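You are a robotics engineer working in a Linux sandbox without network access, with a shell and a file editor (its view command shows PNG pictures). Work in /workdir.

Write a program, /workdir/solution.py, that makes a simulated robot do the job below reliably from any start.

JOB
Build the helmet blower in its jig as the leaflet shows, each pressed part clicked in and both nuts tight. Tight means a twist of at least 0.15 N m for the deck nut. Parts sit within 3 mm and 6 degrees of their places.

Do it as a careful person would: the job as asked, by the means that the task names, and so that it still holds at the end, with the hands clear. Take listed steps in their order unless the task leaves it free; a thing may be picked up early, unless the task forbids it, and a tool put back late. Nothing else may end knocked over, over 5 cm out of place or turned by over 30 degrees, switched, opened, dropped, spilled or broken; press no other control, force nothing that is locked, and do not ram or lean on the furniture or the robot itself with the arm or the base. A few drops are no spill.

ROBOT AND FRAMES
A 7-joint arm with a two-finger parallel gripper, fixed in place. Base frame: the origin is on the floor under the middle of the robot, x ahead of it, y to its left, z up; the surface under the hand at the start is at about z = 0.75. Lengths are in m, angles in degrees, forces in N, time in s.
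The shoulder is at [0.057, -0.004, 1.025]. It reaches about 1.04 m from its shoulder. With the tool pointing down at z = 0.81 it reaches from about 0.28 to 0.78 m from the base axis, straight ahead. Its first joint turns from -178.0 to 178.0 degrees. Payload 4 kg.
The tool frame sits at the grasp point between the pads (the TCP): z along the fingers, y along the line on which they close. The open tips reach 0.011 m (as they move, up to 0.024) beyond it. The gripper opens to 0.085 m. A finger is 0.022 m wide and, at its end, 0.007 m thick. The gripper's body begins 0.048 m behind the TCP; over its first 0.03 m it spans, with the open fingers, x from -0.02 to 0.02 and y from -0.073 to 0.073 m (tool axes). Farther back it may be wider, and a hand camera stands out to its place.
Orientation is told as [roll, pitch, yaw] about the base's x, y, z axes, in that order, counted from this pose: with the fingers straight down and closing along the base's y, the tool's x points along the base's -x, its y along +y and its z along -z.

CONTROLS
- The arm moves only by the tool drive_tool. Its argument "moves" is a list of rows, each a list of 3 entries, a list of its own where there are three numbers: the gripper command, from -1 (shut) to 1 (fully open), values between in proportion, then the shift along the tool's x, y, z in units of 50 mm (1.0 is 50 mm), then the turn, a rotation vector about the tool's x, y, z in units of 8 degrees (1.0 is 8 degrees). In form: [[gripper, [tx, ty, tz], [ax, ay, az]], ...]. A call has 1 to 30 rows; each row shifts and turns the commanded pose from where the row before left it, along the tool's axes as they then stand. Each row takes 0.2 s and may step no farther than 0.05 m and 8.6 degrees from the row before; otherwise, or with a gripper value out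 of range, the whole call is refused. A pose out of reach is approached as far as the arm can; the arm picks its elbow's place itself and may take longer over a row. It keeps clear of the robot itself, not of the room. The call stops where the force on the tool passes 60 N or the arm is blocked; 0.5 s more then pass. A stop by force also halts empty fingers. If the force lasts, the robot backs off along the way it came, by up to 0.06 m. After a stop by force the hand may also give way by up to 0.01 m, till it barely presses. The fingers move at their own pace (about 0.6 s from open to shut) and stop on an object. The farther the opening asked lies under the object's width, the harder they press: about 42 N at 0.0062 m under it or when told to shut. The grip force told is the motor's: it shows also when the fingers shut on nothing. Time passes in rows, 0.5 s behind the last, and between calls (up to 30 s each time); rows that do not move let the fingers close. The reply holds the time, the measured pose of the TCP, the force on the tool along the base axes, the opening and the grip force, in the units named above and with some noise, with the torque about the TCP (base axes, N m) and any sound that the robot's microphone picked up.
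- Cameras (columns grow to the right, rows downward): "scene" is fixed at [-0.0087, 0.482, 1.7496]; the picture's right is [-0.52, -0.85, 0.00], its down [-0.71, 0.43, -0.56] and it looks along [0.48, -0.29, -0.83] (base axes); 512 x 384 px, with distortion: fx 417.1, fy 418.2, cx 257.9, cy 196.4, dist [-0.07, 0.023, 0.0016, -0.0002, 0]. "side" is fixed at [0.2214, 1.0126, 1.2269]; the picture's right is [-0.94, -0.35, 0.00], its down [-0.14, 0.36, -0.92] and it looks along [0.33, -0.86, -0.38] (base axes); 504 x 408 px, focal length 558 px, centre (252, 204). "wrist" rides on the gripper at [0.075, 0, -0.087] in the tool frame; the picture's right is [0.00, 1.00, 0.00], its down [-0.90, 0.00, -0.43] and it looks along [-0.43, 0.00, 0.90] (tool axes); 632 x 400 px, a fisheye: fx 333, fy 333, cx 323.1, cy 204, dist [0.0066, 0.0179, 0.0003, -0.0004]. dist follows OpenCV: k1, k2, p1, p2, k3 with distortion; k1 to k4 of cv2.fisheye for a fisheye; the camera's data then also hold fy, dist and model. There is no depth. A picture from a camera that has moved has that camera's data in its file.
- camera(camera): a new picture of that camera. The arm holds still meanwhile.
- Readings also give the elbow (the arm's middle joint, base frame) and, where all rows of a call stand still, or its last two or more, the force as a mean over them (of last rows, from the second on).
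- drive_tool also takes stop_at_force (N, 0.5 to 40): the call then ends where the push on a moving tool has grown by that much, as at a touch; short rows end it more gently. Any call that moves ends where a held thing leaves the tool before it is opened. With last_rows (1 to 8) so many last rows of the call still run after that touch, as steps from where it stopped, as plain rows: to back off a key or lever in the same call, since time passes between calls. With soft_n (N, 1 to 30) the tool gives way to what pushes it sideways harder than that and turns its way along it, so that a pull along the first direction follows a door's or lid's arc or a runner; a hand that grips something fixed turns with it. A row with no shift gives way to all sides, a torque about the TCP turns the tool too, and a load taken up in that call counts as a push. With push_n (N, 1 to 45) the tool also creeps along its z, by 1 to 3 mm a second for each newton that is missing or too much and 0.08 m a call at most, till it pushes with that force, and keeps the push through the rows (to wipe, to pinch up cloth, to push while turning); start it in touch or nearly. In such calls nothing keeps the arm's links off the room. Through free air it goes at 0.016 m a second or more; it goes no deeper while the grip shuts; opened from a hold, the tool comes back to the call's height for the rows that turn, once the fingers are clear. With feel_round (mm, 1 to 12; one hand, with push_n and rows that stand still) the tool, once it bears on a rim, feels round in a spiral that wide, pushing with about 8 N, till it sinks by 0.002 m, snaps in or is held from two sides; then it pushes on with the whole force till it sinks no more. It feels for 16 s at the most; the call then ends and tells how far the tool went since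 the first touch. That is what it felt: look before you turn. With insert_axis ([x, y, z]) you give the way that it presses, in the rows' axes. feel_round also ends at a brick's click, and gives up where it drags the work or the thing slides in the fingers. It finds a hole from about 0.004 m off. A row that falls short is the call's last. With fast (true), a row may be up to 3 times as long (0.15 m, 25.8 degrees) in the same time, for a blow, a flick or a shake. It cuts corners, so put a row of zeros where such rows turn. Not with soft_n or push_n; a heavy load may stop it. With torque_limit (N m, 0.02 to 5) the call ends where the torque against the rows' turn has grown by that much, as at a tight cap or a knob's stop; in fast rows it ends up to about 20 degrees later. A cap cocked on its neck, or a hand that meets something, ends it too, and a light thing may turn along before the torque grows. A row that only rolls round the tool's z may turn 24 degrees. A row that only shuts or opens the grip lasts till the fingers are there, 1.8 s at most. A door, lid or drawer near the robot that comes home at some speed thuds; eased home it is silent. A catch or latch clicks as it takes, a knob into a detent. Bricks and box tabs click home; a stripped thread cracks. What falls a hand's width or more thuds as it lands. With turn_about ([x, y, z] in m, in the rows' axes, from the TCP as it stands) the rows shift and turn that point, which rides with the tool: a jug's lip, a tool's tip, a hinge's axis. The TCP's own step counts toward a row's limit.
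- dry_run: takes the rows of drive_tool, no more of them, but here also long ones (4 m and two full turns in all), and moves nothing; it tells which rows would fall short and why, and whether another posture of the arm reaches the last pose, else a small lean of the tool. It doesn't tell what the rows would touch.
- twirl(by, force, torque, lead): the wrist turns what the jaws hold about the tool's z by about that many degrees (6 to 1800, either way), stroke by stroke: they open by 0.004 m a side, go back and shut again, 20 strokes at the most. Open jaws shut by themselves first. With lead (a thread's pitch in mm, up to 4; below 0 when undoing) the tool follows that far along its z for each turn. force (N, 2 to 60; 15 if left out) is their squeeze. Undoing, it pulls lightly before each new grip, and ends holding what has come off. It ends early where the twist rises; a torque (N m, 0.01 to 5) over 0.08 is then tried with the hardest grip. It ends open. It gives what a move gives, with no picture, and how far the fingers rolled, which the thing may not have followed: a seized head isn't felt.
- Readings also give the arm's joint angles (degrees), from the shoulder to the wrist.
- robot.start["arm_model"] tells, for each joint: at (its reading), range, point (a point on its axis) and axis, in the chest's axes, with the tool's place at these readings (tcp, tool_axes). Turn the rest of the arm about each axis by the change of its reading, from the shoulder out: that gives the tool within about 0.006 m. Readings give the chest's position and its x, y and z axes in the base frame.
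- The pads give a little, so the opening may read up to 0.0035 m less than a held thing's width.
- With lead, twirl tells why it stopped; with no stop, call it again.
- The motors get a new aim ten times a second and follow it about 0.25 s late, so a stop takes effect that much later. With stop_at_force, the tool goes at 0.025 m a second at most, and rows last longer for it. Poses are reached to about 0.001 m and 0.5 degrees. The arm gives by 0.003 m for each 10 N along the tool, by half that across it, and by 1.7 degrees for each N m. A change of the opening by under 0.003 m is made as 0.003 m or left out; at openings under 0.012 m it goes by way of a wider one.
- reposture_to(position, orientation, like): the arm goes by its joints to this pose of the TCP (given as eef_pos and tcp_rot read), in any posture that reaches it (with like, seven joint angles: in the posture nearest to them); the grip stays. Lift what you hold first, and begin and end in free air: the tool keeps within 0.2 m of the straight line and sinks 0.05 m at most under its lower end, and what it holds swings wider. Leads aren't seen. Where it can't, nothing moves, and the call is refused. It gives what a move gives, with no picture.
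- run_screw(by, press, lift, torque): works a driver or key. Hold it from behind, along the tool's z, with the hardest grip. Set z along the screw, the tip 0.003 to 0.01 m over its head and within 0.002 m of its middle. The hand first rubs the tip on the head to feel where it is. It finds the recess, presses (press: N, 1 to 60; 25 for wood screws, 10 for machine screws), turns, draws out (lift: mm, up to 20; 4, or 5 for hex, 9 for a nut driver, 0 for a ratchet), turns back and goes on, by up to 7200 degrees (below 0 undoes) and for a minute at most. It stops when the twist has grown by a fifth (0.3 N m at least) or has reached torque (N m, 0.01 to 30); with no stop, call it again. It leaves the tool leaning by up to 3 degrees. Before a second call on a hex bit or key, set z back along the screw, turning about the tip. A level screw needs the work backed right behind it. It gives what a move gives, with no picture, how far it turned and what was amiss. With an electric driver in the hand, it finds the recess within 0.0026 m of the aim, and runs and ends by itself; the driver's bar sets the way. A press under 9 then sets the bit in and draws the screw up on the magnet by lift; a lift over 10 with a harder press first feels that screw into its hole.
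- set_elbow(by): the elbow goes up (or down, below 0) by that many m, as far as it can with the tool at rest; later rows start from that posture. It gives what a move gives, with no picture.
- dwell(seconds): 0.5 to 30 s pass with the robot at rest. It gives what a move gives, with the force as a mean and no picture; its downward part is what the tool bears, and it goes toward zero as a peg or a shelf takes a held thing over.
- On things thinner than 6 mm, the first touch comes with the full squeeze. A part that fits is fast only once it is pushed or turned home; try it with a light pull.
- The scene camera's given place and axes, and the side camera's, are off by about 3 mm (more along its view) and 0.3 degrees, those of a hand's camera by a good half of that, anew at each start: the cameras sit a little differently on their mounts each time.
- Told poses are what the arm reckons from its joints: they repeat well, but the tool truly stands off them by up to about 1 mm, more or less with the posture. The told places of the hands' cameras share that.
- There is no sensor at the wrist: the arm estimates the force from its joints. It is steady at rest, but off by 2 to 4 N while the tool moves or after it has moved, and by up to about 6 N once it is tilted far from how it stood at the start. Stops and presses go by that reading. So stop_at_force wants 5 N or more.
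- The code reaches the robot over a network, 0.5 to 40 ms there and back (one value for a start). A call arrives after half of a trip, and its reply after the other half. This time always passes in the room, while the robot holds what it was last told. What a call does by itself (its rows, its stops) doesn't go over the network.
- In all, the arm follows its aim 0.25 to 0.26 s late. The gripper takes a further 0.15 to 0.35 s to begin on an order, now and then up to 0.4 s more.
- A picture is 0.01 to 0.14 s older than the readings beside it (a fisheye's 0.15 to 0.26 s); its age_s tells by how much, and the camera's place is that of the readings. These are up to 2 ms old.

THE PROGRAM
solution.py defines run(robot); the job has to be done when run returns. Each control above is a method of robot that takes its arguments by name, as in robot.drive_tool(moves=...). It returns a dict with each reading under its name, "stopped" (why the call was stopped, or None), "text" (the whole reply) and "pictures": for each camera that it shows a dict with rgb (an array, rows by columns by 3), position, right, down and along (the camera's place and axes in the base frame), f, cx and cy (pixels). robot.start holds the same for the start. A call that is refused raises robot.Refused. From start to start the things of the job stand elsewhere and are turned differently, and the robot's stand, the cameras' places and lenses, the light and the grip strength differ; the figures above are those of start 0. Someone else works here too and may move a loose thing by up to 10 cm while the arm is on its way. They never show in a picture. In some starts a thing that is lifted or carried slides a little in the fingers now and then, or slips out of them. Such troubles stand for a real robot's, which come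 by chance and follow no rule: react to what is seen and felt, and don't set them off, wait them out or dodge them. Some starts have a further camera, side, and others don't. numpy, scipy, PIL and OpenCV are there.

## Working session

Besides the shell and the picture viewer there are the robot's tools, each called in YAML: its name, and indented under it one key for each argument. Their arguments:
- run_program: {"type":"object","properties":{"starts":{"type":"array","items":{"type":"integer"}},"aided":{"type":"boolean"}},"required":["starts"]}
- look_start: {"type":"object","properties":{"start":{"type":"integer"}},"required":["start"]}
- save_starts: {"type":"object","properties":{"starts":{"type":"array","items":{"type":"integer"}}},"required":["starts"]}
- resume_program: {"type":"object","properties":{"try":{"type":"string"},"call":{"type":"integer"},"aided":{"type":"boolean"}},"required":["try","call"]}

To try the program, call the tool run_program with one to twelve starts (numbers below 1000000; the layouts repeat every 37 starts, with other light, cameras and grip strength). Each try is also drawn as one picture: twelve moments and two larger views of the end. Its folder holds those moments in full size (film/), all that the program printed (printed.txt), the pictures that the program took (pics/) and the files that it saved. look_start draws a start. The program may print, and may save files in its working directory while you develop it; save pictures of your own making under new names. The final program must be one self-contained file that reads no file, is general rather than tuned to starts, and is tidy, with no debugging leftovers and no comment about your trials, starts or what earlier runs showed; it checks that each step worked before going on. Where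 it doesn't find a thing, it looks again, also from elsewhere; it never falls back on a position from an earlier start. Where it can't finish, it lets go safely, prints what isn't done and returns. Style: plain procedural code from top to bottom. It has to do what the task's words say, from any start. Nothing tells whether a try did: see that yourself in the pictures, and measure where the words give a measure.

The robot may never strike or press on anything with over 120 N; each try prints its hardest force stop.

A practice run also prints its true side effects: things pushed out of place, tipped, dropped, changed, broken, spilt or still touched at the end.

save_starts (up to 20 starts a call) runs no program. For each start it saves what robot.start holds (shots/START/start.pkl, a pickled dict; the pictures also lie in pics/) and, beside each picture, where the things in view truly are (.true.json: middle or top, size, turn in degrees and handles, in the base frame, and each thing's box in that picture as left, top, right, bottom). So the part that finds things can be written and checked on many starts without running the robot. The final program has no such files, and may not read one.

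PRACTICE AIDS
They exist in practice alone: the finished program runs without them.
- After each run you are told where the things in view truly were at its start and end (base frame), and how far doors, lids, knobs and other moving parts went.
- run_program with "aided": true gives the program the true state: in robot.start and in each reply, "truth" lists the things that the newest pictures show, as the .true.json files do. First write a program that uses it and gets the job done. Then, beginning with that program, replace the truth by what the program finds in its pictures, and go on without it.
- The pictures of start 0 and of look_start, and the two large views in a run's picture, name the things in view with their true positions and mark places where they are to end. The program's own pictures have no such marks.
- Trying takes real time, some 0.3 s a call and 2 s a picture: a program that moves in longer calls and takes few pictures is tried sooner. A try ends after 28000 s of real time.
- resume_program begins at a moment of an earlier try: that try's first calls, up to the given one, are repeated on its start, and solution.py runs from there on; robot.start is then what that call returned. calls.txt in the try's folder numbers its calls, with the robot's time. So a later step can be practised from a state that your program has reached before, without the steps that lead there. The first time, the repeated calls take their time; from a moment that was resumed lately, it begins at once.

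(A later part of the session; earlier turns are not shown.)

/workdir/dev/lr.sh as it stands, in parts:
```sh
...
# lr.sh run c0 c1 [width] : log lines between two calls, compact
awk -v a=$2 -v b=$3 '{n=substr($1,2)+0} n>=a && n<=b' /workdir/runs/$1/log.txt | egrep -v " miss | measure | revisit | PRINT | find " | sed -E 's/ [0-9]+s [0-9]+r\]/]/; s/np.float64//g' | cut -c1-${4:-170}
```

```bash
cd /workdir; awk '$1>=646 && $1<=666' runs/016_start126/calls_full.txt | cut -c1-330; echo; awk '$1>=716 && $1<=738' runs/016_start140/calls_full.txt | cut -c1-330; grep -h "heard" runs/01[456]_start*/calls_full.txt | grep -o "heard[^;]*" | sort | uniq -c
```

```text
646 drive_tool {'moves': 3} 1213.0 [0.0432, -0.5251, 0.7804] [0.0, 0.0, 87.4] [-1.3, -0.5, 1.9] [0.15, -0.19, 0.19] 0.0553 28.8 [-70.9, 50.7, 36.4, 90.0, -35.9, 51.5, 27.6] | mean force: [-0.91, -0.59, 1.85]
647 drive_tool {'moves': 3} 1214.2 [0.0431, -0.525, 0.8009] [0.0, 0.0, 87.4] [1.3, -0.3, -1.1] [-0.01, 0.15, -0.01] 0.0553 29.2 [-70.4, 48.8, 37.4, 89.4, -34.5, 53.8, 26.6] | 
648 drive_tool {'moves': 16} 1218.3 [0.4186, -0.3911, 0.9532] [-0.2, 0.1, 134.7] [0.5, 1.1, 1.7] [-0.05, -0.05, 0.18] 0.0553 30.2 [-30.3, 36.0, 30.7, 77.3, -18.6, 71.6, 16.7] | mean force: [0.36, 0.3, 1.64]
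649 drive_tool {'moves': 3, 'stop_at_force': 8} 1219.4 [0.4188, -0.3914, 0.9436] [-0.2, 0.1, 134.6] [0.9, -0.7, 2.4] [0.16, 0.13, 0.16] 0.0553 29.5 [-30.4, 36.5, 30.5, 78.2, -18.9, 70.2, 17.0] | 
650 drive_tool {'moves': 2} 1220.3 [0.4189, -0.3914, 0.9439] [-0.2, 0.1, 134.6] [0.8, -0.9, 2.7] [0.19, 0.11, 0.16] 0.0553 29.8 [-30.4, 36.5, 30.5, 78.2, -18.9, 70.3, 17.0] | mean force: [0.85, -0.9, 2.57]
651 camera {'camera': 'wrist'}  | taken
652 drive_tool {'moves': 2} 1221.3 [0.4185, -0.3891, 0.9435] [-0.2, 0.1, 134.7] [1.1, -0.6, 0.8] [0.14, 0.23, 0.16] 0.0553 29.2 [-30.2, 36.2, 30.5, 78.7, -18.8, 70.0, 16.9] | 
653 drive_tool {'moves': 11, 'stop_at_force': 6} 1224.1 [0.4192, -0.3897, 0.9305] [-0.1, 0.0, 135.1] [1.5, -0.3, 4.0] [0.15, 0.28, 0.11] 0.0553 29.2 [-30.4, 37.1, 30.0, 79.7, -19.1, 68.2, 17.6] | stopped in row 11: the force on the tool changed by as much as was asked; the commanded pose now lies on the row's line, as far along 
654 drive_tool {'moves': 6} 1225.8 [0.4193, -0.3898, 0.9303] [0.1, 0.2, 135.1] [-0.4, 2.7, 18.4] [0.16, 0.51, 0.08] 0.0553 30.0 [-30.3, 37.1, 30.1, 79.8, -19.0, 67.9, 17.5] | mean force: [-0.58, 2.81, 18.38]
655 drive_tool {'moves': 6} 1227.5 [0.4193, -0.3898, 0.9303] [0.1, 0.2, 135.1] [0.4, -0.5, 3.7] [0.17, 0.15, 0.13] 0.0553 26.1 [-30.2, 37.0, 30.0, 79.9, -18.9, 67.9, 17.4] | mean force: [0.43, -0.45, 3.76]
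656 drive_tool {'moves': 3} 1229.0 [0.4193, -0.3898, 0.9303] [0.1, 0.2, 135.1] [0.5, -0.5, 3.6] [0.16, 0.16, 0.13] 0.0671 0.0 [-30.2, 37.0, 30.0, 79.9, -18.9, 67.9, 17.4] | mean force: [0.47, -0.57, 3.62]
657 drive_tool {'moves': 5} 1230.5 [0.419, -0.3897, 0.9791] [0.1, 0.3, 135.1] [1.4, -0.6, 0.2] [0.13, 0.24, 0.13] 0.0671 0.0 [-30.2, 34.4, 30.7, 74.9, -17.3, 75.0, 15.9] | 
658 drive_tool {'moves': 3} 1232.2 [0.4186, -0.3897, 0.9787] [-0.1, 0.2, 135.1] [0.7, -1.1, 1.4] [0.24, 0.05, 0.16] 0.0 33.0 [-30.4, 34.5, 30.6, 74.8, -17.4, 75.2, 16.0] | mean force: [0.49, -0.86, 0.91]
659 drive_tool {'moves': 3} 1233.5 [0.4193, -0.3902, 0.9733] [-0.1, 0.2, 132.9] [0.0, -1.3, 0.5] [0.27, -0.01, 0.17] 0.0 32.7 [-30.2, 34.9, 30.9, 75.3, -17.9, 74.4, 14.2] | mean force: [-0.21, -1.44, 0.79]
660 drive_tool {'moves': 20, 'stop_at_force': 28} 1237.5 [0.4196, -0.3904, 0.959] [-0.3, 0.4, 132.9] [-0.2, 0.2, 3.7] [0.04, 0.0, 0.19] 0.0 33.4 [-30.4, 35.4, 30.4, 77.1, -18.3, 71.9, 14.6] | stopped in row 18: the force on the tool changed by as much as was asked; the commanded pose now lies on the row's line, as far along as t
661 drive_tool {'moves': 3} 1238.6 [0.4189, -0.3903, 0.9884] [0.0, 0.1, 132.9] [-0.8, -0.2, -0.8] [0.1, -0.12, 0.13] 0.0 33.2 [-30.4, 34.2, 30.8, 73.4, -17.2, 76.8, 13.5] | 
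662 drive_tool {'moves': 3} 1239.7 [0.419, -0.3903, 0.9882] [0.0, 0.1, 132.9] [-0.6, -0.5, -0.9] [0.13, -0.08, 0.13] 0.0 33.2 [-30.4, 34.2, 30.8, 73.4, -17.2, 76.8, 13.5] | mean force: [-0.64, -0.5, -0.9]
663 drive_tool {'moves': 3} 1240.9 [0.4195, -0.3897, 0.9721] [0.0, 0.1, 132.9] [-0.4, -1.0, 2.4] [0.27, -0.05, 0.12] 0.0 33.1 [-30.4, 34.9, 30.4, 75.3, -17.5, 74.3, 13.8] | mean force: [-0.2, -1.3, 1.95]
664 drive_tool {'moves': 23, 'stop_at_force': 40} 1245.7 [0.4201, -0.3902, 0.9588] [-0.2, 0.2, 132.9] [-1.0, 2.9, 8.7] [-0.01, 0.0, 0.13] 0.0 33.8 [-30.7, 35.5, 29.8, 76.8, -17.8, 72.1, 14.1] | stopped in row 21: the force on the tool changed by as much as was asked; the commanded pose now lies on the row's line, as far along as
665 drive_tool {'moves': 3} 1246.8 [0.4193, -0.3906, 0.988] [-0.1, 0.3, 132.9] [0.3, 0.8, -0.7] [-0.05, 0.07, 0.16] 0.0 32.9 [-30.8, 34.1, 30.1, 73.5, -16.9, 76.5, 13.3] | 
666 drive_tool {'moves': 3} 1248.8 [0.4193, -0.3906, 0.9877] [-0.1, 0.2, 132.9] [0.3, 0.9, -0.8] [-0.07, 0.08, 0.17] 0.0599 0.0 [-30.8, 34.1, 30.1, 73.5, -16.9, 76.5, 13.3] | mean force: [0.2, 0.71, -0.8]

716 drive_tool {'moves': 3} 1345.0 [0.0943, -0.546, 0.801] [0.2, 0.0, 96.8] [-3.1, 0.0, 1.8] [-0.08, -0.49, 0.0] 0.0568 24.9 [-89.4, 47.0, -5.2, 83.2, 5.3, 50.1, -0.8] | 
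717 drive_tool {'moves': 14} 1348.7 [0.3846, -0.496, 0.9532] [0.0, 0.0, 120.1] [-0.1, -1.1, -0.1] [0.17, 0.18, 0.02] 0.0568 25.1 [-62.4, 43.6, -12.0, 59.7, 8.4, 77.4, -8.2] | mean force: [-0.89, -0.51, 0.18]
718 drive_tool {'moves': 3, 'stop_at_force': 8} 1349.8 [0.3846, -0.4957, 0.9445] [0.0, 0.0, 120.1] [-0.7, 2.5, 0.6] [-0.34, -0.24, 0.1] 0.0568 24.6 [-62.4, 43.9, -11.9, 60.7, 8.5, 76.1, -8.2] | 
719 drive_tool {'moves': 2} 1350.7 [0.3847, -0.4958, 0.9448] [0.0, 0.0, 120.1] [-0.7, 2.4, 0.5] [-0.33, -0.25, 0.1] 0.0568 24.9 [-62.4, 43.9, -11.9, 60.7, 8.5, 76.1, -8.2] | mean force: [-0.71, 2.47, 0.49]
720 camera {'camera': 'wrist'}  | taken
721 drive_tool {'moves': 2} 1351.7 [0.3848, -0.4949, 0.9451] [0.0, 0.0, 120.1] [0.8, 1.7, 1.9] [-0.3, -0.05, 0.06] 0.0568 24.4 [-62.3, 43.8, -11.9, 60.9, 8.5, 76.0, -8.3] | 
722 drive_tool {'moves': 12, 'stop_at_force': 6} 1353.8 [0.3844, -0.4946, 0.9392] [0.0, 0.0, 120.1] [0.6, -2.5, 2.1] [0.21, 0.05, 0.05] 0.0568 24.8 [-62.3, 44.0, -11.8, 61.7, 8.4, 75.1, -8.3] | stopped in row 8: the force on the tool changed by as much as was asked; the commanded pose now lies on the row's line, as far along as 
723 drive_tool {'moves': 4} 1355.1 [0.3844, -0.4947, 0.9391] [-0.2, 0.1, 120.1] [-0.3, -1.7, 7.4] [0.3, -0.04, 0.08] 0.0568 24.6 [-62.5, 43.9, -11.9, 61.9, 8.3, 74.8, -8.1] | mean force: [-0.28, -1.67, 7.47]
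724 drive_tool {'moves': 4} 1356.4 [0.3845, -0.4947, 0.9392] [0.0, 0.0, 120.1] [0.9, -2.6, 2.1] [0.23, 0.05, 0.04] 0.0568 24.6 [-62.3, 44.0, -11.7, 61.7, 8.4, 75.1, -8.3] | mean force: [0.89, -2.57, 2.22]
725 drive_tool {'moves': 2, 'push_n': 8, 'feel_round': 2.5, 'insert_axis': [-0.0, -0.0, 1.0]} 1361.7 [0.3831, -0.4945, 0.931] [0.0, -0.2, 120.1] [-1.4, 0.3, 2.4] [-0.18, -0.2, -0.02] 0.0568 25.2 [-62.3, 44.3, -11.3, 62.5, 8.2, 74.1, -8.0] | mean force: [-1.24, -0.25, 8.15] ; the tool went since the first touch: [-0.0015, 0.0001,
726 drive_tool {'moves': 6} 1363.4 [0.3832, -0.4947, 0.9309] [0.0, 0.2, 120.1] [-4.1, 4.0, 14.5] [-0.13, -0.15, -0.01] 0.0568 25.0 [-62.2, 44.1, -11.2, 63.0, 8.2, 73.5, -8.1] | mean force: [-4.15, 4.01, 14.54]
727 drive_tool {'moves': 6} 1365.1 [0.3832, -0.4947, 0.9311] [0.0, -0.1, 120.1] [-1.9, 0.5, 1.9] [-0.23, -0.22, -0.03] 0.0568 24.4 [-62.2, 44.2, -11.2, 62.6, 8.1, 73.9, -8.0] | mean force: [-1.79, 0.51, 2.1]
728 drive_tool {'moves': 3} 1366.5 [0.3832, -0.4947, 0.9311] [0.0, -0.1, 120.1] [-2.2, 0.3, 1.4] [-0.21, -0.21, -0.02] 0.0672 0.1 [-62.2, 44.2, -11.2, 62.6, 8.1, 73.9, -8.0] | mean force: [-2.1, 0.35, 1.55]
729 drive_tool {'moves': 5} 1368.0 [0.3831, -0.4946, 0.9792] [0.0, -0.1, 120.1] [-0.3, 0.5, 1.0] [-0.14, -0.05, 0.06] 0.0672 0.2 [-61.8, 42.4, -10.9, 57.0, 7.4, 81.3, -7.3] | 
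730 drive_tool {'moves': 3} 1369.9 [0.3831, -0.4948, 0.9793] [0.0, -0.1, 120.1] [-0.4, 0.4, 1.1] [-0.11, -0.07, 0.05] 0.0 22.7 [-61.8, 42.5, -10.9, 56.9, 7.4, 81.3, -7.3] | mean force: [-0.37, 0.44, 1.16]
731 drive_tool {'moves': 3} 1371.1 [0.3833, -0.4947, 0.9728] [0.0, 0.0, 123.2] [-0.8, -1.5, 1.8] [0.13, -0.2, 0.09] 0.0 22.7 [-62.1, 42.7, -11.5, 57.8, 7.9, 80.2, -4.6] | mean force: [-0.9, -1.52, 1.41]
732 drive_tool {'moves': 20, 'stop_at_force': 28} 1375.3 [0.3835, -0.4949, 0.9588] [0.0, 0.6, 123.2] [-2.2, 1.5, 4.0] [-0.13, -0.3, 0.08] 0.0 19.7 [-62.1, 42.6, -11.1, 60.4, 7.8, 77.0, -4.6] | stopped in row 18: the force on the tool changed by as much as was asked; the commanded pose now lies on the row's line, as far along as 
733 drive_tool {'moves': 3} 1376.4 [0.383, -0.4943, 0.9885] [0.0, 0.5, 123.2] [0.1, -0.1, 1.2] [-0.05, -0.03, 0.05] 0.0 23.0 [-61.8, 41.7, -10.9, 56.7, 7.4, 81.7, -4.2] | 
734 drive_tool {'moves': 3} 1377.5 [0.383, -0.4945, 0.988] [0.0, 0.5, 123.2] [0.1, -0.1, 1.2] [-0.05, -0.03, 0.06] 0.0 22.2 [-61.8, 41.8, -10.9, 56.7, 7.4, 81.7, -4.2] | mean force: [0.14, -0.12, 1.16]
735 drive_tool {'moves': 3} 1378.8 [0.3832, -0.4949, 0.9726] [0.0, -0.2, 123.2] [-1.2, -0.4, 0.4] [-0.08, -0.22, 0.09] 0.0 22.4 [-61.7, 42.8, -10.7, 57.5, 7.4, 80.5, -4.3] | mean force: [-1.39, -0.09, 0.35]
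736 drive_tool {'moves': 23, 'stop_at_force': 40} 1383.7 [0.3834, -0.4949, 0.9588] [0.0, 0.3, 123.2] [0.1, -1.7, 2.7] [0.15, 0.09, 0.08] 0.0 20.1 [-61.7, 42.8, -10.2, 60.0, 7.1, 77.4, -4.2] | stopped in row 22: the force on the tool changed by as much as was asked; the commanded pose now lies on the row's line, as far along as t
737 drive_tool {'moves': 3} 1384.8 [0.3828, -0.4946, 0.9881] [0.0, 0.2, 123.2] [-0.5, -1.7, 0.9] [0.17, -0.12, 0.0] 0.0 23.0 [-61.4, 41.9, -10.0, 56.2, 6.7, 82.1, -3.7] | 
738 drive_tool {'moves': 3} 1386.5 [0.3831, -0.4947, 0.9883] [0.0, 0.2, 123.2] [-1.6, -1.1, 1.2] [0.09, -0.28, 0.08] 0.0604 0.0 [-61.4, 42.0, -10.0, 56.1, 6.7, 82.2, -3.7] | mean force: [-1.54, -1.07, 1.2]
      3 heard: pop 
      1 heard: pop, thud 
     94 heard: snap
    196 heard: snap 
      2 heard: snap, snap 
     30 heard: thud
      7 heard: thud 
      1 heard: thud, thud
```

```bash
cd /workdir; for d in runs/01[2456]_start*; do echo "== $d"; awk '/CHECKPOINT guard/{f=1} /CHECKPOINT prop 1/{f=0} f' $d/log.txt | egrep "entered|felt|pressed|poked" | sed -E "s/ [0-9]+s [0-9]+r\]/]/; s/np.float64//g; s/\['chest[^]]*\][^]]*\][^]]*\][^]]*\]\]'//" | cut -c1-150; done 2>/dev/null | head -230
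```

```text
== runs/012_start44
[727] entered 8.2 of 7.7 [0.5 -0.0 -8.2 0.1 0.2 -0.2] [0.9, -0.8, 1.9] False T(-0.6,0.7,1.5 z[0.908, 0.945] tilt0 yaw165.0)
[730] felt 2.8 [-3.2 0.0 -2.8 0.9 0.1 0.3] ['heard: pop', 'stopped in row 2: it sank and bears again, or is held from two sides; the commanded pose is
[731] pressed 0 1.8 [-0.7 0.0 -1.8 0.9 0.7 0.4] [1.8, -0.6, 12.3] False T(-0.3,0.6,1.1 z[0.902, 0.939] tilt1 yaw164.0)
[732] pressed 0 1.8 [-0.5 0.2 -1.8 1.0 0.8 0.4] [1.6, -0.3, 13.9] False T(-0.3,0.4,1.1 z[0.902, 0.939] tilt0 yaw164.0)
[738] poked 28 -3.5 [0.6 -0.4 3.5 0.1 0.2 -0.0] [1.3, -0.6, 0.5] True True ['heard: snap, snap'] T(-3.7,2.0,1.4 z[0.9, 0.937] tilt0 yaw165.0)
== runs/012_start51
[988] entered 7.6 of 7.7 [0.2 -0.3 -7.6 -0.0 -0.0 -0.3] [-1.1, 0.6, 1.5] False T(0.7,-0.6,-0.0 z[0.908, 0.945] tilt0 yaw-37.0)
[991] felt 0.5 [-1.5 0.8 -0.5 -0.1 0.2 0.2] ['chest axes: [[1.0, 0.0, 0.0], [0.0, 1.0, 0.0], [0.0, 0.0, 1.0]]', 'stopped in row 2: it sank and bears a
[992] pressed 0 -0.0 [-0.1 1.0 0.0 -0.1 0.6 0.2] [-5.4, 0.9, 16.6] False T(0.8,-1.0,-0.6 z[0.901, 0.938] tilt0 yaw-37.0)
[998] poked 28 -1.9 [1.0 -0.0 1.9 -0.0 -0.2 -0.2] [-1.8, 0.8, 1.0] True True ['heard: snap'] T(1.5,-0.1,0.4 z[0.9, 0.937] tilt0 yaw-37.0)
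== runs/012_start53
[528] entered 1.4 of 7.7 [0.6 -0.1 -1.4 0.1 0.0 0.1] [-0.7, 0.2, -0.8] False T(-0.7,0.0,-0.0 z[0.902, 0.938] tilt0 yaw-45.0)
[529] pressed 0 0.9 [1.4 -0.2 -0.9 0.1 0.3 0.1] [-3.8, -0.7, 14.6] False T(0.2,0.3,0.5 z[0.901, 0.938] tilt0 yaw-45.0)
[535] poked 28 -2.6 [0.4 -0.4 2.6 0.0 0.3 -0.1] [-0.1, 0.1, 1.6] True True ['heard: snap'] T(-0.3,-1.0,0.6 z[0.9, 0.937] tilt0 yaw-45.0)
== runs/012_start54
[589] entered 7.9 of 7.7 [3.5 0.3 -7.1 -0.0 0.4 -0.2] [-0.1, 0.1, 0.9] False T(0.1,1.2,0.0 z[0.908, 0.944] tilt0 yaw-105.0)
[592] felt 1.7 [-0.2 0.7 -1.9 0.6 0.7 -0.1] ['chest axes: [[1.0, 0.0, 0.0], [0.0, 1.0, 0.0], [0.0, 0.0, 1.0]]', 'stopped in row 2: it sank and bears a
[593] pressed 0 1.1 [0.0 0.7 -1.1 0.6 1.0 0.0] [-1.8, 2.6, 11.6] False T(-0.5,0.8,0.3 z[0.901, 0.938] tilt1 yaw-105.0)
[599] poked 28 -2.0 [1.1 0.4 2.0 0.1 0.6 0.2] [-1.1, -0.2, 2.0] True True ['heard: snap'] T(-0.5,0.8,0.1 z[0.9, 0.937] tilt0 yaw-104.0)
== runs/012_start55
[554] entered 1.2 of 7.7 [-0.2 0.1 -1.2 -0.1 0.3 0.2] [0.5, -4.4, 0.5] False T(-1.0,0.4,0.6 z[0.901, 0.938] tilt0 yaw120.0)
[555] pressed 0 0.9 [0.5 0.2 -0.9 -0.1 0.5 0.2] [-2.8, -3.9, 16.0] False T(-0.3,0.1,1.3 z[0.901, 0.938] tilt0 yaw120.0)
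[561] poked 28 -3.1 [0.2 0.1 3.1 0.0 0.4 -0.1] [1.3, -4.2, 1.7] True True ['heard: snap'] T(-0.7,0.3,1.4 z[0.9, 0.937] tilt0 yaw120.0)
== runs/012_start57
[575] entered 1.0 of 7.7 [0.2 -0.1 -1.0 -0.2 0.1 -0.2] [-1.4, 0.4, 5.6] False T(-0.9,0.2,-0.0 z[0.901, 0.938] tilt0 yaw-90.0)
[576] pressed 0 0.7 [0.5 -0.1 -0.7 -0.2 0.3 -0.2] [-4.2, -0.1, 15.9] False T(-0.7,0.3,0.7 z[0.901, 0.938] tilt0 yaw-90.0)
[582] poked 28 -2.9 [0.2 -0.1 2.9 -0.3 0.3 -0.1] [-1.0, -1.2, 2.7] True True ['heard: snap'] T(0.1,0.2,1.0 z[0.9, 0.937] tilt0 yaw-90.0)
== runs/012_start58
[685] entered 7.7 of 7.7 [2.7 -0.1 -7.2 -0.2 0.1 -0.2] [-0.5, 2.0, 1.7] False T(0.6,-1.6,0.6 z[0.908, 0.945] tilt1 yaw-45.0)
[688] felt 1.4 [-0.4 0.0 -1.6 0.3 0.6 -0.0] ['chest axes: [[1.0, 0.0, 0.0], [0.0, 1.0, 0.0], [0.0, 0.0, 1.0]]', 'stopped in row 2: it sank and bears a
[689] pressed 0 0.9 [0.0 -0.2 -0.9 0.3 1.1 0.1] [-1.8, 2.4, 13.6] False T(-0.1,-1.6,0.9 z[0.901, 0.938] tilt1 yaw-45.0)
[695] poked 28 -2.5 [0.7 0.4 2.5 -0.0 0.9 0.1] [-1.3, 2.0, 3.8] True True ['heard: snap'] T(-0.3,-1.0,1.0 z[0.9, 0.937] tilt0 yaw-45.0)
== runs/012_start60
[629] entered 1.1 of 7.7 [0.1 -0.4 -1.1 -0.2 0.0 -0.2] [-0.2, 0.2, 5.0] False T(-0.4,-0.3,-0.2 z[0.901, 0.938] tilt0 yaw-45.0)
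[630] pressed 0 1.0 [0.6 -0.3 -1.0 -0.2 0.2 -0.3] [-0.6, 1.9, 13.1] False T(-0.2,0.2,0.7 z[0.901, 0.938] tilt0 yaw-45.0)
[636] poked 28 -2.1 [0.9 0.0 2.1 -0.2 0.9 0.0] [0.3, -0.4, 1.7] True True ['heard: snap'] T(-0.3,0.7,0.8 z[0.9, 0.937] tilt0 yaw-45.0)
== runs/012_start61
[727] entered 7.3 of 7.7 [2.3 1.0 -6.9 0.2 -0.0 -0.1] [-1.2, 0.1, 0.0] False T(0.5,-1.0,1.6 z[0.908, 0.945] tilt0 yaw-105.0)
[730] felt 6.2 [2.4 0.8 -5.7 1.1 0.6 -2.0] ] False T(0.3,-0.4,1.6 z[0.905, 0.946] tilt4 yaw-103.0)
[731] pressed 0 4.6 [2.6 0.6 -3.9 0.6 0.9 -0.9] [2.2, -0.5, 11.8] False T(0.7,-1.1,1.0 z[0.902, 0.947] tilt6 yaw-104.0)
[732] pressed 0 3.2 [2.9 0.7 -2.3 0.6 0.9 -0.8] [2.4, -0.4, 11.4] False T(0.1,-0.9,0.6 z[0.899, 0.948] tilt10 yaw-104.0)
[733] pressed 0 2.8 [2.9 0.7 -1.8 0.6 1.1 -0.8] [2.6, -0.3, 13.2] False T(0.2,-1.1,0.2 z[0.898, 0.948] tilt10 yaw-104.0)
[741] poked 28 3.3 [0.6 0.2 -3.3 0.4 0.2 -0.3] [-1.0, 1.1, 2.9] True False [] T(-0.4,0.6,-2.7 z[0.898, 0.948] tilt10 yaw-105.0)
[745] poked 40 3.0 [0.7 0.1 -3.0 0.3 0.1 0.3] [-1.7, 1.3, 5.0] True False [] T(-0.4,0.6,-2.7 z[0.898, 0.948] tilt10 yaw-105.0)
[765] entered 1.4 of 7.7 [0.2 -0.4 -1.4 -0.0 0.2 0.3] [-0.6, 0.1, 5.3] False T(0.0,-0.2,1.7 z[0.901, 0.938] tilt1 yaw-135.0)
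[766] pressed 0 1.1 [0.5 -0.5 -1.1 0.1 0.4 0.3] [-2.0, 2.2, 13.6] False T(0.4,-0.4,2.4 z[0.901, 0.938] tilt0 yaw-135.0)
[772] poked 28 -2.9 [1.1 0.2 2.9 0.1 0.6 0.3] [-1.3, 0.7, 2.8] True True ['heard: snap'] T(0.2,-0.3,2.3 z[0.9, 0.937] tilt0 yaw-135.0)
== runs/012_start62
[552] entered 2.2 of 7.7 [0.4 0.0 -2.2 -0.1 0.2 -0.0] [1.3, 0.9, 2.1] False T(1.3,0.1,1.2 z[0.901, 0.938] tilt0 yaw-120.0)
[553] pressed 0 1.8 [1.2 0.0 -1.8 -0.1 0.4 -0.0] [-2.0, 1.3, 17.2] False T(1.1,-0.1,1.8 z[0.901, 0.938] tilt0 yaw-120.0)
[559] poked 28 -2.4 [0.4 -0.3 2.4 0.2 0.4 -0.1] [0.6, 2.4, 4.7] True True ['heard: snap'] T(0.6,-0.0,0.9 z[0.9, 0.937] tilt0 yaw-120.0)
== runs/012_start64
[583] entered 0.9 of 7.7 [0.5 -0.4 -0.9 -0.1 0.2 0.1] [-0.8, -1.9, 4.9] False T(0.6,-0.0,0.2 z[0.901, 0.938] tilt0 yaw-46.0)
[584] pressed 0 0.6 [1.3 -0.3 -0.6 -0.0 0.3 0.1] [-3.2, -2.0, 15.5] False T(0.4,-0.1,0.9 z[0.901, 0.938] tilt0 yaw-46.0)
[590] poked 28 -2.8 [-0.2 -0.4 2.8 -0.0 0.1 0.2] [-0.7, -1.3, 3.0] True True ['heard: snap'] T(0.7,-0.0,1.3 z[0.9, 0.937] tilt0 yaw-46.0)
== runs/012_start65
[585] entered 7.7 of 7.7 [0.4 0.4 -7.7 -0.0 -0.1 0.2] [-0.8, 1.3, 2.6] False T(-0.2,0.4,0.2 z[0.908, 0.944] tilt0 yaw-75.0)
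[588] felt 1.2 [1.5 -0.5 -1.2 -0.0 0.3 -0.4] ['chest axes: [[1.0, 0.0, 0.0], [0.0, 1.0, 0.0], [0.0, 0.0, 1.0]]', 'stopped in row 2: it sank and bears 
[589] pressed 0 0.9 [1.7 -0.4 -0.9 -0.0 0.5 -0.4] [-5.0, 0.3, 17.9] False T(0.1,0.2,0.4 z[0.901, 0.938] tilt0 yaw-75.0)
[595] poked 28 -2.2 [0.2 0.1 2.2 -0.1 0.1 0.1] [-1.5, -0.1, 3.8] True True ['heard: snap'] T(1.0,0.2,0.5 z[0.9, 0.937] tilt0 yaw-75.0)
== runs/014_start105
== runs/014_start107
== runs/014_start108
== runs/014_start109
== runs/014_start110
== runs/014_start85
== runs/014_start86
[718] entered -0.0 of 7.7 [0.1 -0.4 0.0 -0.1 -0.0 -0.1] [-0.9, 0.9, 3.6] False T(0.2,-1.0,0.9 z[0.9, 0.937] tilt0 yaw120.0)
[719] pressed 0 -0.1 [0.3 -0.4 0.1 -0.2 0.2 -0.1] [-3.1, 3.5, 15.2] False T(0.3,-1.2,0.8 z[0.9, 0.936] tilt0 yaw120.0)
[725] poked 28 -0.3 [0.5 -0.4 0.3 0.1 0.4 -0.1] [-0.5, 0.7, 1.3] True False [] T(0.3,-1.1,0.9 z[0.9, 0.936] tilt0 yaw120.0)
[729] poked 40 -0.3 [1.1 -0.1 0.3 0.0 0.4 -0.1] [-0.4, 0.5, 3.3] True False [] T(0.3,-1.1,0.9 z[0.9, 0.936] tilt0 yaw120.0)
== runs/014_start87
== runs/014_start88
== runs/014_start91
[518] entered 7.9 of 7.7 [-0.3 -0.1 -7.9 -0.0 0.1 -0.1] [-0.9, 1.5, 0.7] False T(-0.2,0.3,0.8 z[0.908, 0.945] tilt0 yaw-15.0)
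[521] felt 1.1 [0.2 2.6 -1.1 0.4 0.3 -0.1] ['heard: pop', 'stopped in row 2: it sank and bears again, or is held from two sides; the commanded pose is
[522] pressed 0 0.7 [1.0 2.3 -0.7 0.4 0.4 -0.1] [-2.1, 3.7, 13.1] False T(-0.5,1.0,0.6 z[0.901, 0.938] tilt0 yaw-15.0)
[528] poked 28 -0.2 [1.4 -0.3 0.2 0.1 0.9 -0.1] [0.0, 1.6, 3.6] True True ['heard: snap'] T(-1.7,-0.1,0.9 z[0.9, 0.936] tilt0 yaw-15.0)
== runs/014_start92
== runs/014_start94
== runs/015_start111
[523] entered 7.5 of 7.7 [-0.9 -0.3 -7.6 0.2 0.0 -0.2] [0.5, -0.7, 2.4] False T(-0.6,-0.6,0.2 z[0.908, 0.945] tilt1 yaw-135.0)
[526] felt 1.1 [0.9 0.4 -1.1 -0.0 0.5 -0.1] ['chest axes: [[1.0, 0.0, 0.0], [0.0, 1.0, 0.0], [0.0, 0.0, 1.0]]', 'stopped in row 2: it sank and bears a
[527] pressed 0 0.6 [0.9 0.3 -0.6 -0.0 0.9 -0.2] [-6.0, -0.8, 18.4] False T(-0.6,-0.2,0.3 z[0.901, 0.938] tilt0 yaw-135.0)
[533] poked 28 -0.6 [0.5 -0.2 0.6 -0.1 0.1 -0.2] [0.5, 0.6, 4.7] True True ['heard: snap'] T(-0.6,-0.2,0.6 z[0.9, 0.937] tilt0 yaw-135.0)
== runs/015_start112
[564] entered 6.6 of 7.7 [0.3 -0.2 -6.6 0.0 -0.1 -0.3] [2.3, 0.2, 4.2] False T(-0.2,0.1,-0.7 z[0.906, 0.945] tilt2 yaw60.0)
[567] felt 1.3 [0.8 0.8 -1.3 -0.5 0.5 -0.2] ['chest axes: [[1.0, 0.0, 0.0], [0.0, 1.0, -0.0001], [0.0, 0.0001, 1.0]]', 'stopped in row 2: it sank and 
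[568] pressed 0 0.2 [1.0 0.9 -0.2 -0.4 0.7 -0.2] [-0.4, 6.7, 18.2] False T(0.7,-0.4,-0.1 z[0.9, 0.938] tilt2 yaw60.0)
[569] pressed 0 -0.1 [1.1 0.8 0.1 -0.4 0.8 -0.2] [-0.8, 7.1, 19.5] False T(0.8,-0.4,-0.4 z[0.9, 0.938] tilt2 yaw60.0)
[575] poked 28 -0.2 [0.3 0.4 0.2 0.4 0.2 0.0] [2.7, 1.5, 6.5] True True ['heard: snap'] T(0.8,-1.3,0.8 z[0.9, 0.937] tilt0 yaw60.0)
== runs/015_start113
[572] entered 7.8 of 7.7 [0.0 -0.0 -7.8 0.0 -0.1 0.1] [0.7, 0.3, 1.7] False T(-0.1,0.6,0.3 z[0.908, 0.944] tilt0 yaw90.0)
[575] felt 2.7 [2.4 -0.4 -2.7 -0.7 -0.3 0.1] ['chest axes: [[1.0, 0.0, 0.0], [0.0, 1.0, 0.0], [0.0, 0.0, 1.0]]', 'stopped in row 2: it sank and bears 
[576] pressed 0 0.6 [2.2 -0.4 -0.6 -0.8 0.2 0.1] [-2.7, 3.7, 11.4] False T(-0.4,0.1,-0.9 z[0.899, 0.941] tilt4 yaw90.0)
[577] pressed 0 -0.4 [2.3 -0.6 0.4 -0.7 0.2 0.1] [-3.2, 4.0, 12.5] False T(-0.2,0.3,-0.9 z[0.9, 0.939] tilt2 yaw90.0)
[578] pressed 0 -0.5 [2.3 -0.6 0.5 -0.7 0.2 0.1] [-3.1, 4.1, 13.6] False T(-0.2,0.3,-1.0 z[0.9, 0.939] tilt2 yaw90.0)
[584] poked 28 -0.5 [-0.3 -0.2 0.5 -0.4 0.3 0.1] [-1.0, 1.0, 3.1] True True ['heard: snap'] T(0.4,-0.8,0.5 z[0.9, 0.937] tilt0 yaw90.0)
== runs/015_start114
[582] entered 7.3 of 7.7 [0.1 -0.8 -7.3 0.1 -0.0 0.0] [-1.5, -0.2, -0.6] False T(0.6,-0.1,0.1 z[0.908, 0.945] tilt0 yaw60.0)
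[585] felt 1.0 [1.1 -0.8 -1.0 -0.0 0.6 0.0] ['chest axes: [[1.0, 0.0, 0.0], [0.0, 1.0, 0.0], [0.0, 0.0, 1.0]]', 'stopped in row 2: it sank and bears a
[586] pressed 0 0.5 [1.2 -0.9 -0.5 -0.1 0.9 0.0] [-6.6, 4.7, 13.1] False T(0.6,0.0,0.3 z[0.901, 0.938] tilt0 yaw60.0)
[592] poked 28 -0.1 [0.3 0.3 0.1 0.0 0.0 0.2] [-1.6, 2.2, 0.2] True True ['heard: snap'] T(0.6,-0.9,0.8 z[0.9, 0.937] tilt0 yaw60.0)
== runs/015_start115
[559] entered 6.9 of 7.7 [0.9 0.0 -6.9 0.1 0.3 -0.3] [0.3, 0.4, 0.4] False T(-0.6,0.1,1.6 z[0.9, 0.948] tilt9 yaw-45.0)
[562] felt 1.4 [1.2 -0.2 -1.4 -0.1 -0.2 0.2] ['chest axes: [[1.0, 0.0, 0.0], [0.0, 1.0, 0.0], [0.0, 0.0, 1.0]]', 'stopped in row 2: it sank and bears 
[563] pressed 0 0.5 [1.9 -0.1 -0.5 0.0 0.1 0.2] [-3.3, 0.4, 15.7] False T(0.4,-0.1,0.2 z[0.901, 0.938] tilt0 yaw-45.0)
[569] poked 28 0.1 [0.4 0.4 -0.1 0.1 0.3 -0.0] [-1.9, 1.1, 2.5] True True ['heard: snap'] T(0.3,-0.1,0.7 z[0.9, 0.937] tilt0 yaw-45.0)
== runs/015_start116
[642] entered 7.7 of 7.7 [4.4 -0.3 -6.5 0.0 0.3 0.1] [2.8, -0.6, 2.0] False T(0.4,0.3,0.4 z[0.908, 0.944] tilt0 yaw90.0)
[645] felt 0.9 [-0.7 1.8 -1.2 0.7 0.3 -0.3] ['chest axes: [[1.0, 0.0, 0.0], [0.0, 1.0, 0.0], [0.0, 0.0, 1.0]]', 'stopped in row 2: it sank and bears a
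[646] pressed 0 -0.5 [-0.5 1.5 0.4 0.8 0.9 -0.2] [1.4, 3.0, 12.4] False T(0.2,0.1,-0.8 z[0.901, 0.938] tilt0 yaw89.0)
[647] pressed 0 -0.7 [-0.6 1.4 0.6 0.9 1.0 -0.2] [1.5, 3.7, 14.3] False T(0.3,0.1,-0.9 z[0.901, 0.938] tilt0 yaw89.0)
[653] poked 28 -0.3 [0.5 -0.1 0.3 0.2 0.3 -0.1] [1.3, -0.1, 5.4] True True ['heard: snap'] T(-0.3,0.4,0.7 z[0.9, 0.937] tilt0 yaw89.0)
== runs/015_start117
[825] entered 1.7 of 7.7 [1.0 -0.3 -1.5 0.2 -0.0 -0.1] [-0.8, 0.4, 2.9] False T(2.0,-0.3,0.3 z[0.902, 0.938] tilt0 yaw150.0)
[826] pressed 0 1.4 [1.2 -0.3 -1.0 0.1 0.3 -0.1] [-4.4, 1.0, 15.0] False T(2.5,-0.5,1.1 z[0.901, 0.938] tilt0 yaw150.0)
[832] poked 28 -0.1 [0.9 0.1 0.1 -0.0 0.8 0.0] [-2.2, -1.4, 1.4] True True ['heard: snap'] T(2.5,-0.4,0.6 z[0.9, 0.937] tilt0 yaw150.0)
== runs/015_start119
[549] entered 1.0 of 7.7 [0.4 -0.6 -0.9 0.1 0.2 -0.1] [1.8, 0.1, 5.0] False T(0.5,-0.8,-0.1 z[0.901, 0.938] tilt0 yaw-105.0)
[550] pressed 0 0.8 [0.7 -0.6 -0.7 0.1 0.4 -0.1] [0.1, 1.7, 13.6] False T(0.7,-1.1,0.7 z[0.901, 0.938] tilt0 yaw-105.0)
[556] poked 28 -0.3 [0.0 -0.1 0.3 0.1 0.1 -0.1] [-0.2, 1.2, 1.8] True True ['heard: snap'] T(0.5,-0.8,0.9 z[0.9, 0.937] tilt0 yaw-104.0)
== runs/015_start120
[522] entered 7.5 of 7.7 [2.0 -0.1 -7.2 0.1 0.1 -0.0] [-2.9, 0.8, 1.4] False T(0.1,-0.7,0.4 z[0.908, 0.944] tilt0 yaw-15.0)
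[525] felt 2.0 [-0.1 2.1 -2.0 0.6 0.1 -0.0] ['heard: pop', 'stopped in row 2: it sank and bears again, or is held from two sides; the commanded pose i
[526] pressed 0 1.3 [0.6 1.8 -1.2 0.6 0.6 -0.1] [-3.3, 1.0, 14.1] False T(0.5,-0.5,0.2 z[0.902, 0.939] tilt1 yaw-15.0)
[532] poked 28 0.1 [-0.2 0.3 -0.1 0.2 0.3 0.2] [-2.0, 0.8, 3.4] True True ['heard: snap, snap'] T(-1.1,-1.5,0.9 z[0.9, 0.937] tilt0 yaw-14.0)
== runs/015_start121
[859] entered 1.4 of 7.7 [0.5 -0.1 -1.3 0.0 0.0 0.0] [-1.1, 2.5, 5.1] False 
[860] pressed 0 1.3 [0.7 -0.2 -1.1 0.0 0.4 0.0] [-2.5, 4.5, 12.9] False 
[866] poked 28 -0.4 [1.2 0.2 0.4 -0.2 0.7 -0.1] [-0.5, 0.2, 1.5] True True ['heard: snap'] 
== runs/015_start122
[666] entered 7.1 of 7.7 [-0.5 0.4 -7.1 0.0 0.0 -0.2] [1.0, 1.6, 2.2] False T(1.7,-0.6,-0.1 z[0.908, 0.944] tilt0 yaw-150.0)
[669] felt 1.0 [0.9 -1.0 -1.0 -0.3 0.3 0.6] ['chest axes: [[1.0, 0.0, 0.0], [0.0, 1.0, 0.0], [0.0, 0.0, 1.0]]', 'stopped in row 2: it sank and bears a
[670] pressed 0 -1.1 [1.0 -0.8 1.1 -0.1 0.7 0.6] [-4.6, 1.4, 16.2] True T(1.7,-1.0,-0.3 z[0.9, 0.937] tilt1 yaw-151.0)
== runs/015_start123
[559] entered 0.9 of 7.7 [-0.0 0.2 -0.9 -0.1 0.0 -0.0] [-0.9, 2.8, 5.6] False T(-0.7,0.2,-0.3 z[0.901, 0.938] tilt0 yaw90.0)
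[560] pressed 0 0.7 [0.2 0.3 -0.7 -0.2 0.1 -0.0] [-2.7, 4.8, 13.9] False T(-0.6,1.0,0.5 z[0.901, 0.938] tilt0 yaw90.0)
[566] poked 28 -0.2 [-0.4 0.2 0.2 -0.1 0.2 -0.1] [-0.3, 0.1, 4.5] True True ['heard: snap'] T(-0.9,0.2,0.8 z[0.9, 0.937] tilt0 yaw90.0)
== runs/016_start124
[580] entered 1.4 of 7.7 [-0.3 0.1 -1.4 0.1 -0.1 0.0] [0.1, -0.1, 1.8] False T(-0.5,0.7,0.2 z[0.901, 0.938] tilt0 yaw-98.0)
[581] pressed 0 1.0 [0.7 0.1 -1.0 0.1 0.3 -0.1] [-2.4, 3.2, 15.1] False T(0.0,0.8,0.8 z[0.901, 0.938] tilt0 yaw-98.0)
[587] poked 28 -0.4 [-0.0 -0.0 0.4 0.2 0.4 0.1] [-0.7, -1.0, 2.0] True True ['heard: snap'] T(-0.1,0.0,0.8 z[0.9, 0.937] tilt0 yaw-98.0)
== runs/016_start126
[653] entered -0.3 of 7.7 [0.8 -0.3 0.3 0.1 0.0 -0.2] [1.5, -0.3, 4.0] False T(0.1,-0.6,0.4 z[0.9, 0.937] tilt0 yaw30.0)
[654] pressed 0 -0.5 [0.9 -0.3 0.5 -0.1 0.2 -0.2] [-0.4, 2.7, 18.4] False T(0.2,0.2,0.2 z[0.9, 0.936] tilt0 yaw30.0)
[660] poked 28 -0.2 [0.6 0.1 0.2 0.3 0.4 -0.3] [-0.2, 0.2, 3.7] True False [] T(0.2,0.2,0.8 z[0.9, 0.936] tilt0 yaw30.0)
[664] poked 40 -0.4 [0.8 -0.4 0.4 0.2 0.2 -0.3] [-1.0, 2.9, 8.7] True False [] T(0.2,0.2,0.8 z[0.9, 0.936] tilt0 yaw30.0)
== runs/016_start130
[707] entered 1.2 of 7.7 [-0.2 -0.1 -1.2 0.0 -0.0 0.1] [-0.8, 0.2, -0.3] False T(0.4,-1.6,-0.2 z[0.901, 0.938] tilt0 yaw-1.0)
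[708] pressed 0 0.9 [0.5 -0.0 -0.9 0.0 0.2 0.1] [-2.7, 2.3, 12.2] False T(0.8,-1.1,0.5 z[0.901, 0.938] tilt0 yaw-1.0)
[714] poked 28 -0.2 [-0.3 0.1 0.2 -0.1 0.4 0.2] [1.3, 2.1, 2.1] True True ['heard: snap'] T(0.9,-1.1,0.6 z[0.9, 0.937] tilt0 yaw-1.0)
== runs/016_start133
[559] entered 7.5 of 7.7 [0.2 0.3 -7.5 -0.0 -0.0 -0.0] [-0.5, 0.7, 1.4] False T(-0.4,0.4,0.2 z[0.908, 0.945] tilt1 yaw-30.0)
[562] felt 0.9 [1.3 -0.7 -0.9 0.4 0.1 -0.0] ['chest axes: [[1.0, 0.0, 0.0], [0.0, 1.0, 0.0], [0.0, 0.0, 1.0]]', 'stopped in row 2: it sank and bears a
[563] pressed 0 0.6 [1.6 -0.7 -0.6 0.4 0.3 -0.0] [-2.7, 3.5, 15.8] False T(-0.7,0.1,0.3 z[0.901, 0.938] tilt0 yaw-30.0)
[569] poked 28 -0.2 [0.7 -0.2 0.2 0.1 0.3 -0.1] [0.6, -0.9, 1.1] True True ['heard: snap'] T(0.3,0.2,0.7 z[0.9, 0.937] tilt0 yaw-30.0)
== runs/016_start137
[582] entered 2.0 of 7.7 [0.9 -0.7 -1.9 0.0 -0.1 -0.0] [1.1, 0.0, 0.8] False T(0.8,0.0,0.9 z[0.901, 0.938] tilt0 yaw-105.0)
[583] pressed 0 1.6 [1.1 -0.6 -1.4 0.1 0.4 -0.0] [0.4, 2.4, 13.3] False T(0.1,-0.4,1.6 z[0.901, 0.938] tilt0 yaw-105.0)
[589] poked 28 -0.5 [0.5 -0.3 0.5 0.1 0.0 0.0] [2.3, -0.3, 2.4] True True ['heard: snap'] T(-0.3,-0.3,0.9 z[0.9, 0.937] tilt0 yaw-105.0)
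== runs/016_start140
[722] entered 8.1 of 7.7 [0.1 0.3 -8.1 -0.0 0.1 -0.1] [0.6, -2.5, 2.1] False T(0.2,0.7,0.9 z[0.908, 0.944] tilt0 yaw30.0)
[725] felt -0.1 [-0.6 1.4 0.1 -0.0 -0.1 -0.1] ['chest axes: [[1.0, 0.0, 0.0], [0.0, 1.0, 0.0], [0.0, 0.0, 1.0]]', 'stopped in row 2: it sank and bears
[726] pressed 0 -0.2 [-0.4 1.4 0.2 -0.0 0.3 -0.1] [-4.1, 4.0, 14.5] False T(0.1,0.6,0.6 z[0.9, 0.936] tilt0 yaw30.0)
[732] poked 28 -0.5 [0.7 -0.1 0.5 0.0 0.6 -0.0] [-2.2, 1.5, 4.0] True False [] T(0.0,0.6,0.8 z[0.9, 0.936] tilt0 yaw30.0)
[736] poked 40 -0.5 [0.6 -0.0 0.5 0.0 0.3 -0.0] [0.1, -1.7, 2.7] True False [] T(0.0,1.6,0.8 z[0.9, 0.936] tilt0 yaw30.0)
== runs/016_start141
[576] entered 1.3 of 7.7 [0.7 0.3 -1.3 0.1 -0.0 0.1] [0.5, 0.1, 4.1] False T(-0.7,0.1,-0.2 z[0.901, 0.938] tilt0 yaw-91.0)
[577] pressed 0 1.0 [1.4 0.2 -1.0 0.1 0.2 0.2] [-1.6, 3.1, 16.6] False T(-0.2,0.7,0.5 z[0.901, 0.938] tilt0 yaw-91.0)
[583] poked 28 -0.2 [0.8 -0.0 0.2 0.1 0.4 0.1] [0.2, 1.3, 5.0] True True ['heard: snap'] T(-0.2,-0.3,0.6 z[0.9, 0.937] tilt0 yaw-91.0)
== runs/016_start142
[703] entered 7.6 of 7.7 [1.3 0.5 -7.4 0.3 -0.0 -0.2] [0.9, 0.0, 2.3] False T(-0.2,-1.1,0.5 z[0.908, 0.945] tilt0 yaw-105.0)
[706] felt 2.1 [2.2 2.3 -1.7 0.6 -0.0 0.1] ['heard: pop', 'stopped in row 2: it sank and bears again, or is held from two sides; the commanded pose is
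[707] pressed 0 1.1 [3.0 2.3 -0.5 0.8 0.4 0.0] [0.7, 2.3, 15.4] False T(0.8,-0.7,0.0 z[0.902, 0.938] tilt1 yaw-105.0)
[708] pressed 0 0.7 [3.4 2.0 -0.0 0.7 0.4 0.1] [-0.2, 2.2, 15.7] False T(0.3,-1.0,-0.4 z[0.901, 0.938] tilt0 yaw-105.0)
[714] poked 28 -0.0 [0.1 0.3 0.0 0.2 0.2 -0.2] [0.2, 1.0, 3.3] True True ['heard: snap, snap'] T(0.7,-3.0,0.9 z[0.9, 0.937] tilt0 yaw-105.0)
== runs/016_start143
[649] entered 7.6 of 7.7 [3.4 0.4 -6.8 0.0 -0.1 0.3] [-0.4, -0.8, 1.4] False T(-0.3,0.2,0.4 z[0.907, 0.945] tilt1 yaw-45.0)
[652] felt 0.6 [-0.5 -0.6 -0.9 1.2 0.7 -2.1] ['chest axes: [[1.0, 0.0, 0.0], [0.0, 1.0, 0.0], [0.0, 0.0, 1.0]]', 'stopped in row 2: it sank and bears 
[653] pressed 0 -1.1 [0.3 -0.1 1.3 1.1 1.3 -2.1] [-3.5, 4.2, 13.5] False T(-0.3,0.5,-1.2 z[0.901, 0.938] tilt1 yaw-42.0)
[654] pressed 0 -1.4 [0.2 -0.1 1.6 1.1 1.5 -2.2] [-3.4, 4.4, 15.2] False T(-0.3,0.3,-1.5 z[0.901, 0.938] tilt0 yaw-42.0)
[660] poked 28 -0.2 [0.2 0.4 0.2 -0.3 0.2 -0.0] [-1.3, 1.6, 3.9] True True ['heard: snap'] T(-0.9,1.4,0.8 z[0.9, 0.937] tilt0 yaw-42.0)
== runs/016_start144
[611] entered 6.6 of 7.7 [0.3 -0.3 -6.6 -0.1 -0.2 0.0] [2.1, 0.0, -0.5] False T(0.6,-0.2,0.2 z[0.905, 0.945] tilt3 yaw-90.0)
[614] felt 1.7 [1.1 -0.0 -1.7 0.2 0.2 -1.3] ['chest axes: [[1.0, 0.0, 0.0], [0.0, 1.0, 0.0], [0.0, 0.0, 1.0]]', 'stopped in row 2: it sank and bears a
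[615] pressed 0 -0.4 [1.1 0.0 0.4 0.1 0.6 -1.3] [-3.7, 1.4, 11.0] False T(0.1,-0.0,-0.8 z[0.9, 0.939] tilt2 yaw-89.0)
[616] pressed 0 -0.6 [1.1 -0.0 0.6 0.1 0.6 -1.3] [-4.2, 2.0, 14.7] False T(0.2,-0.0,-1.0 z[0.9, 0.938] tilt2 yaw-89.0)
[622] poked 28 -0.6 [0.0 -0.2 0.6 -0.2 -0.0 0.1] [0.3, 0.6, -1.5] True True ['heard: snap'] T(1.1,-1.1,0.6 z[0.9, 0.937] tilt0 yaw-89.0)
== runs/016_start145
[558] entered 1.5 of 7.7 [0.1 -0.2 -1.5 -0.1 0.1 0.1] [1.4, -1.0, 0.8] False T(-1.0,1.0,0.1 z[0.901, 0.938] tilt0 yaw-75.0)
[559] pressed 0 1.0 [1.0 -0.1 -1.0 -0.1 0.5 0.1] [-1.0, 1.0, 13.2] False T(-1.3,1.3,0.6 z[0.901, 0.938] tilt0 yaw-75.0)
[565] poked 28 -0.4 [0.2 -0.1 0.4 -0.1 0.1 0.0] [0.0, 0.6, 0.8] True True ['heard: snap'] T(-0.7,1.4,0.6 z[0.9, 0.937] tilt0 yaw-75.0)
== runs/016_start146
[600] entered 8.0 of 7.7 [0.9 0.0 -8.0 0.0 -0.0 -0.1] [-2.9, 0.4, 1.6] False T(0.7,0.4,0.8 z[0.908, 0.945] tilt0 yaw165.0)
[603] felt 1.4 [-0.2 1.2 -1.4 0.1 -0.6 -0.6] ['chest axes: [[1.0, 0.0, 0.0], [0.0, 1.0, 0.0], [0.0, 0.0, 1.0]]', 'stopped in row 2: it sank and bears 
[604] pressed 0 1.0 [0.3 1.1 -1.0 0.1 -0.3 -0.6] [-4.7, -0.5, 17.4] False T(0.1,0.3,0.8 z[0.901, 0.938] tilt0 yaw166.0)
[610] poked 28 -0.4 [-0.1 0.2 0.4 0.0 0.2 -0.1] [0.9, -0.1, 4.6] True True ['heard: snap'] T(1.0,-0.7,0.8 z[0.9, 0.937] tilt0 yaw166.0)
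```

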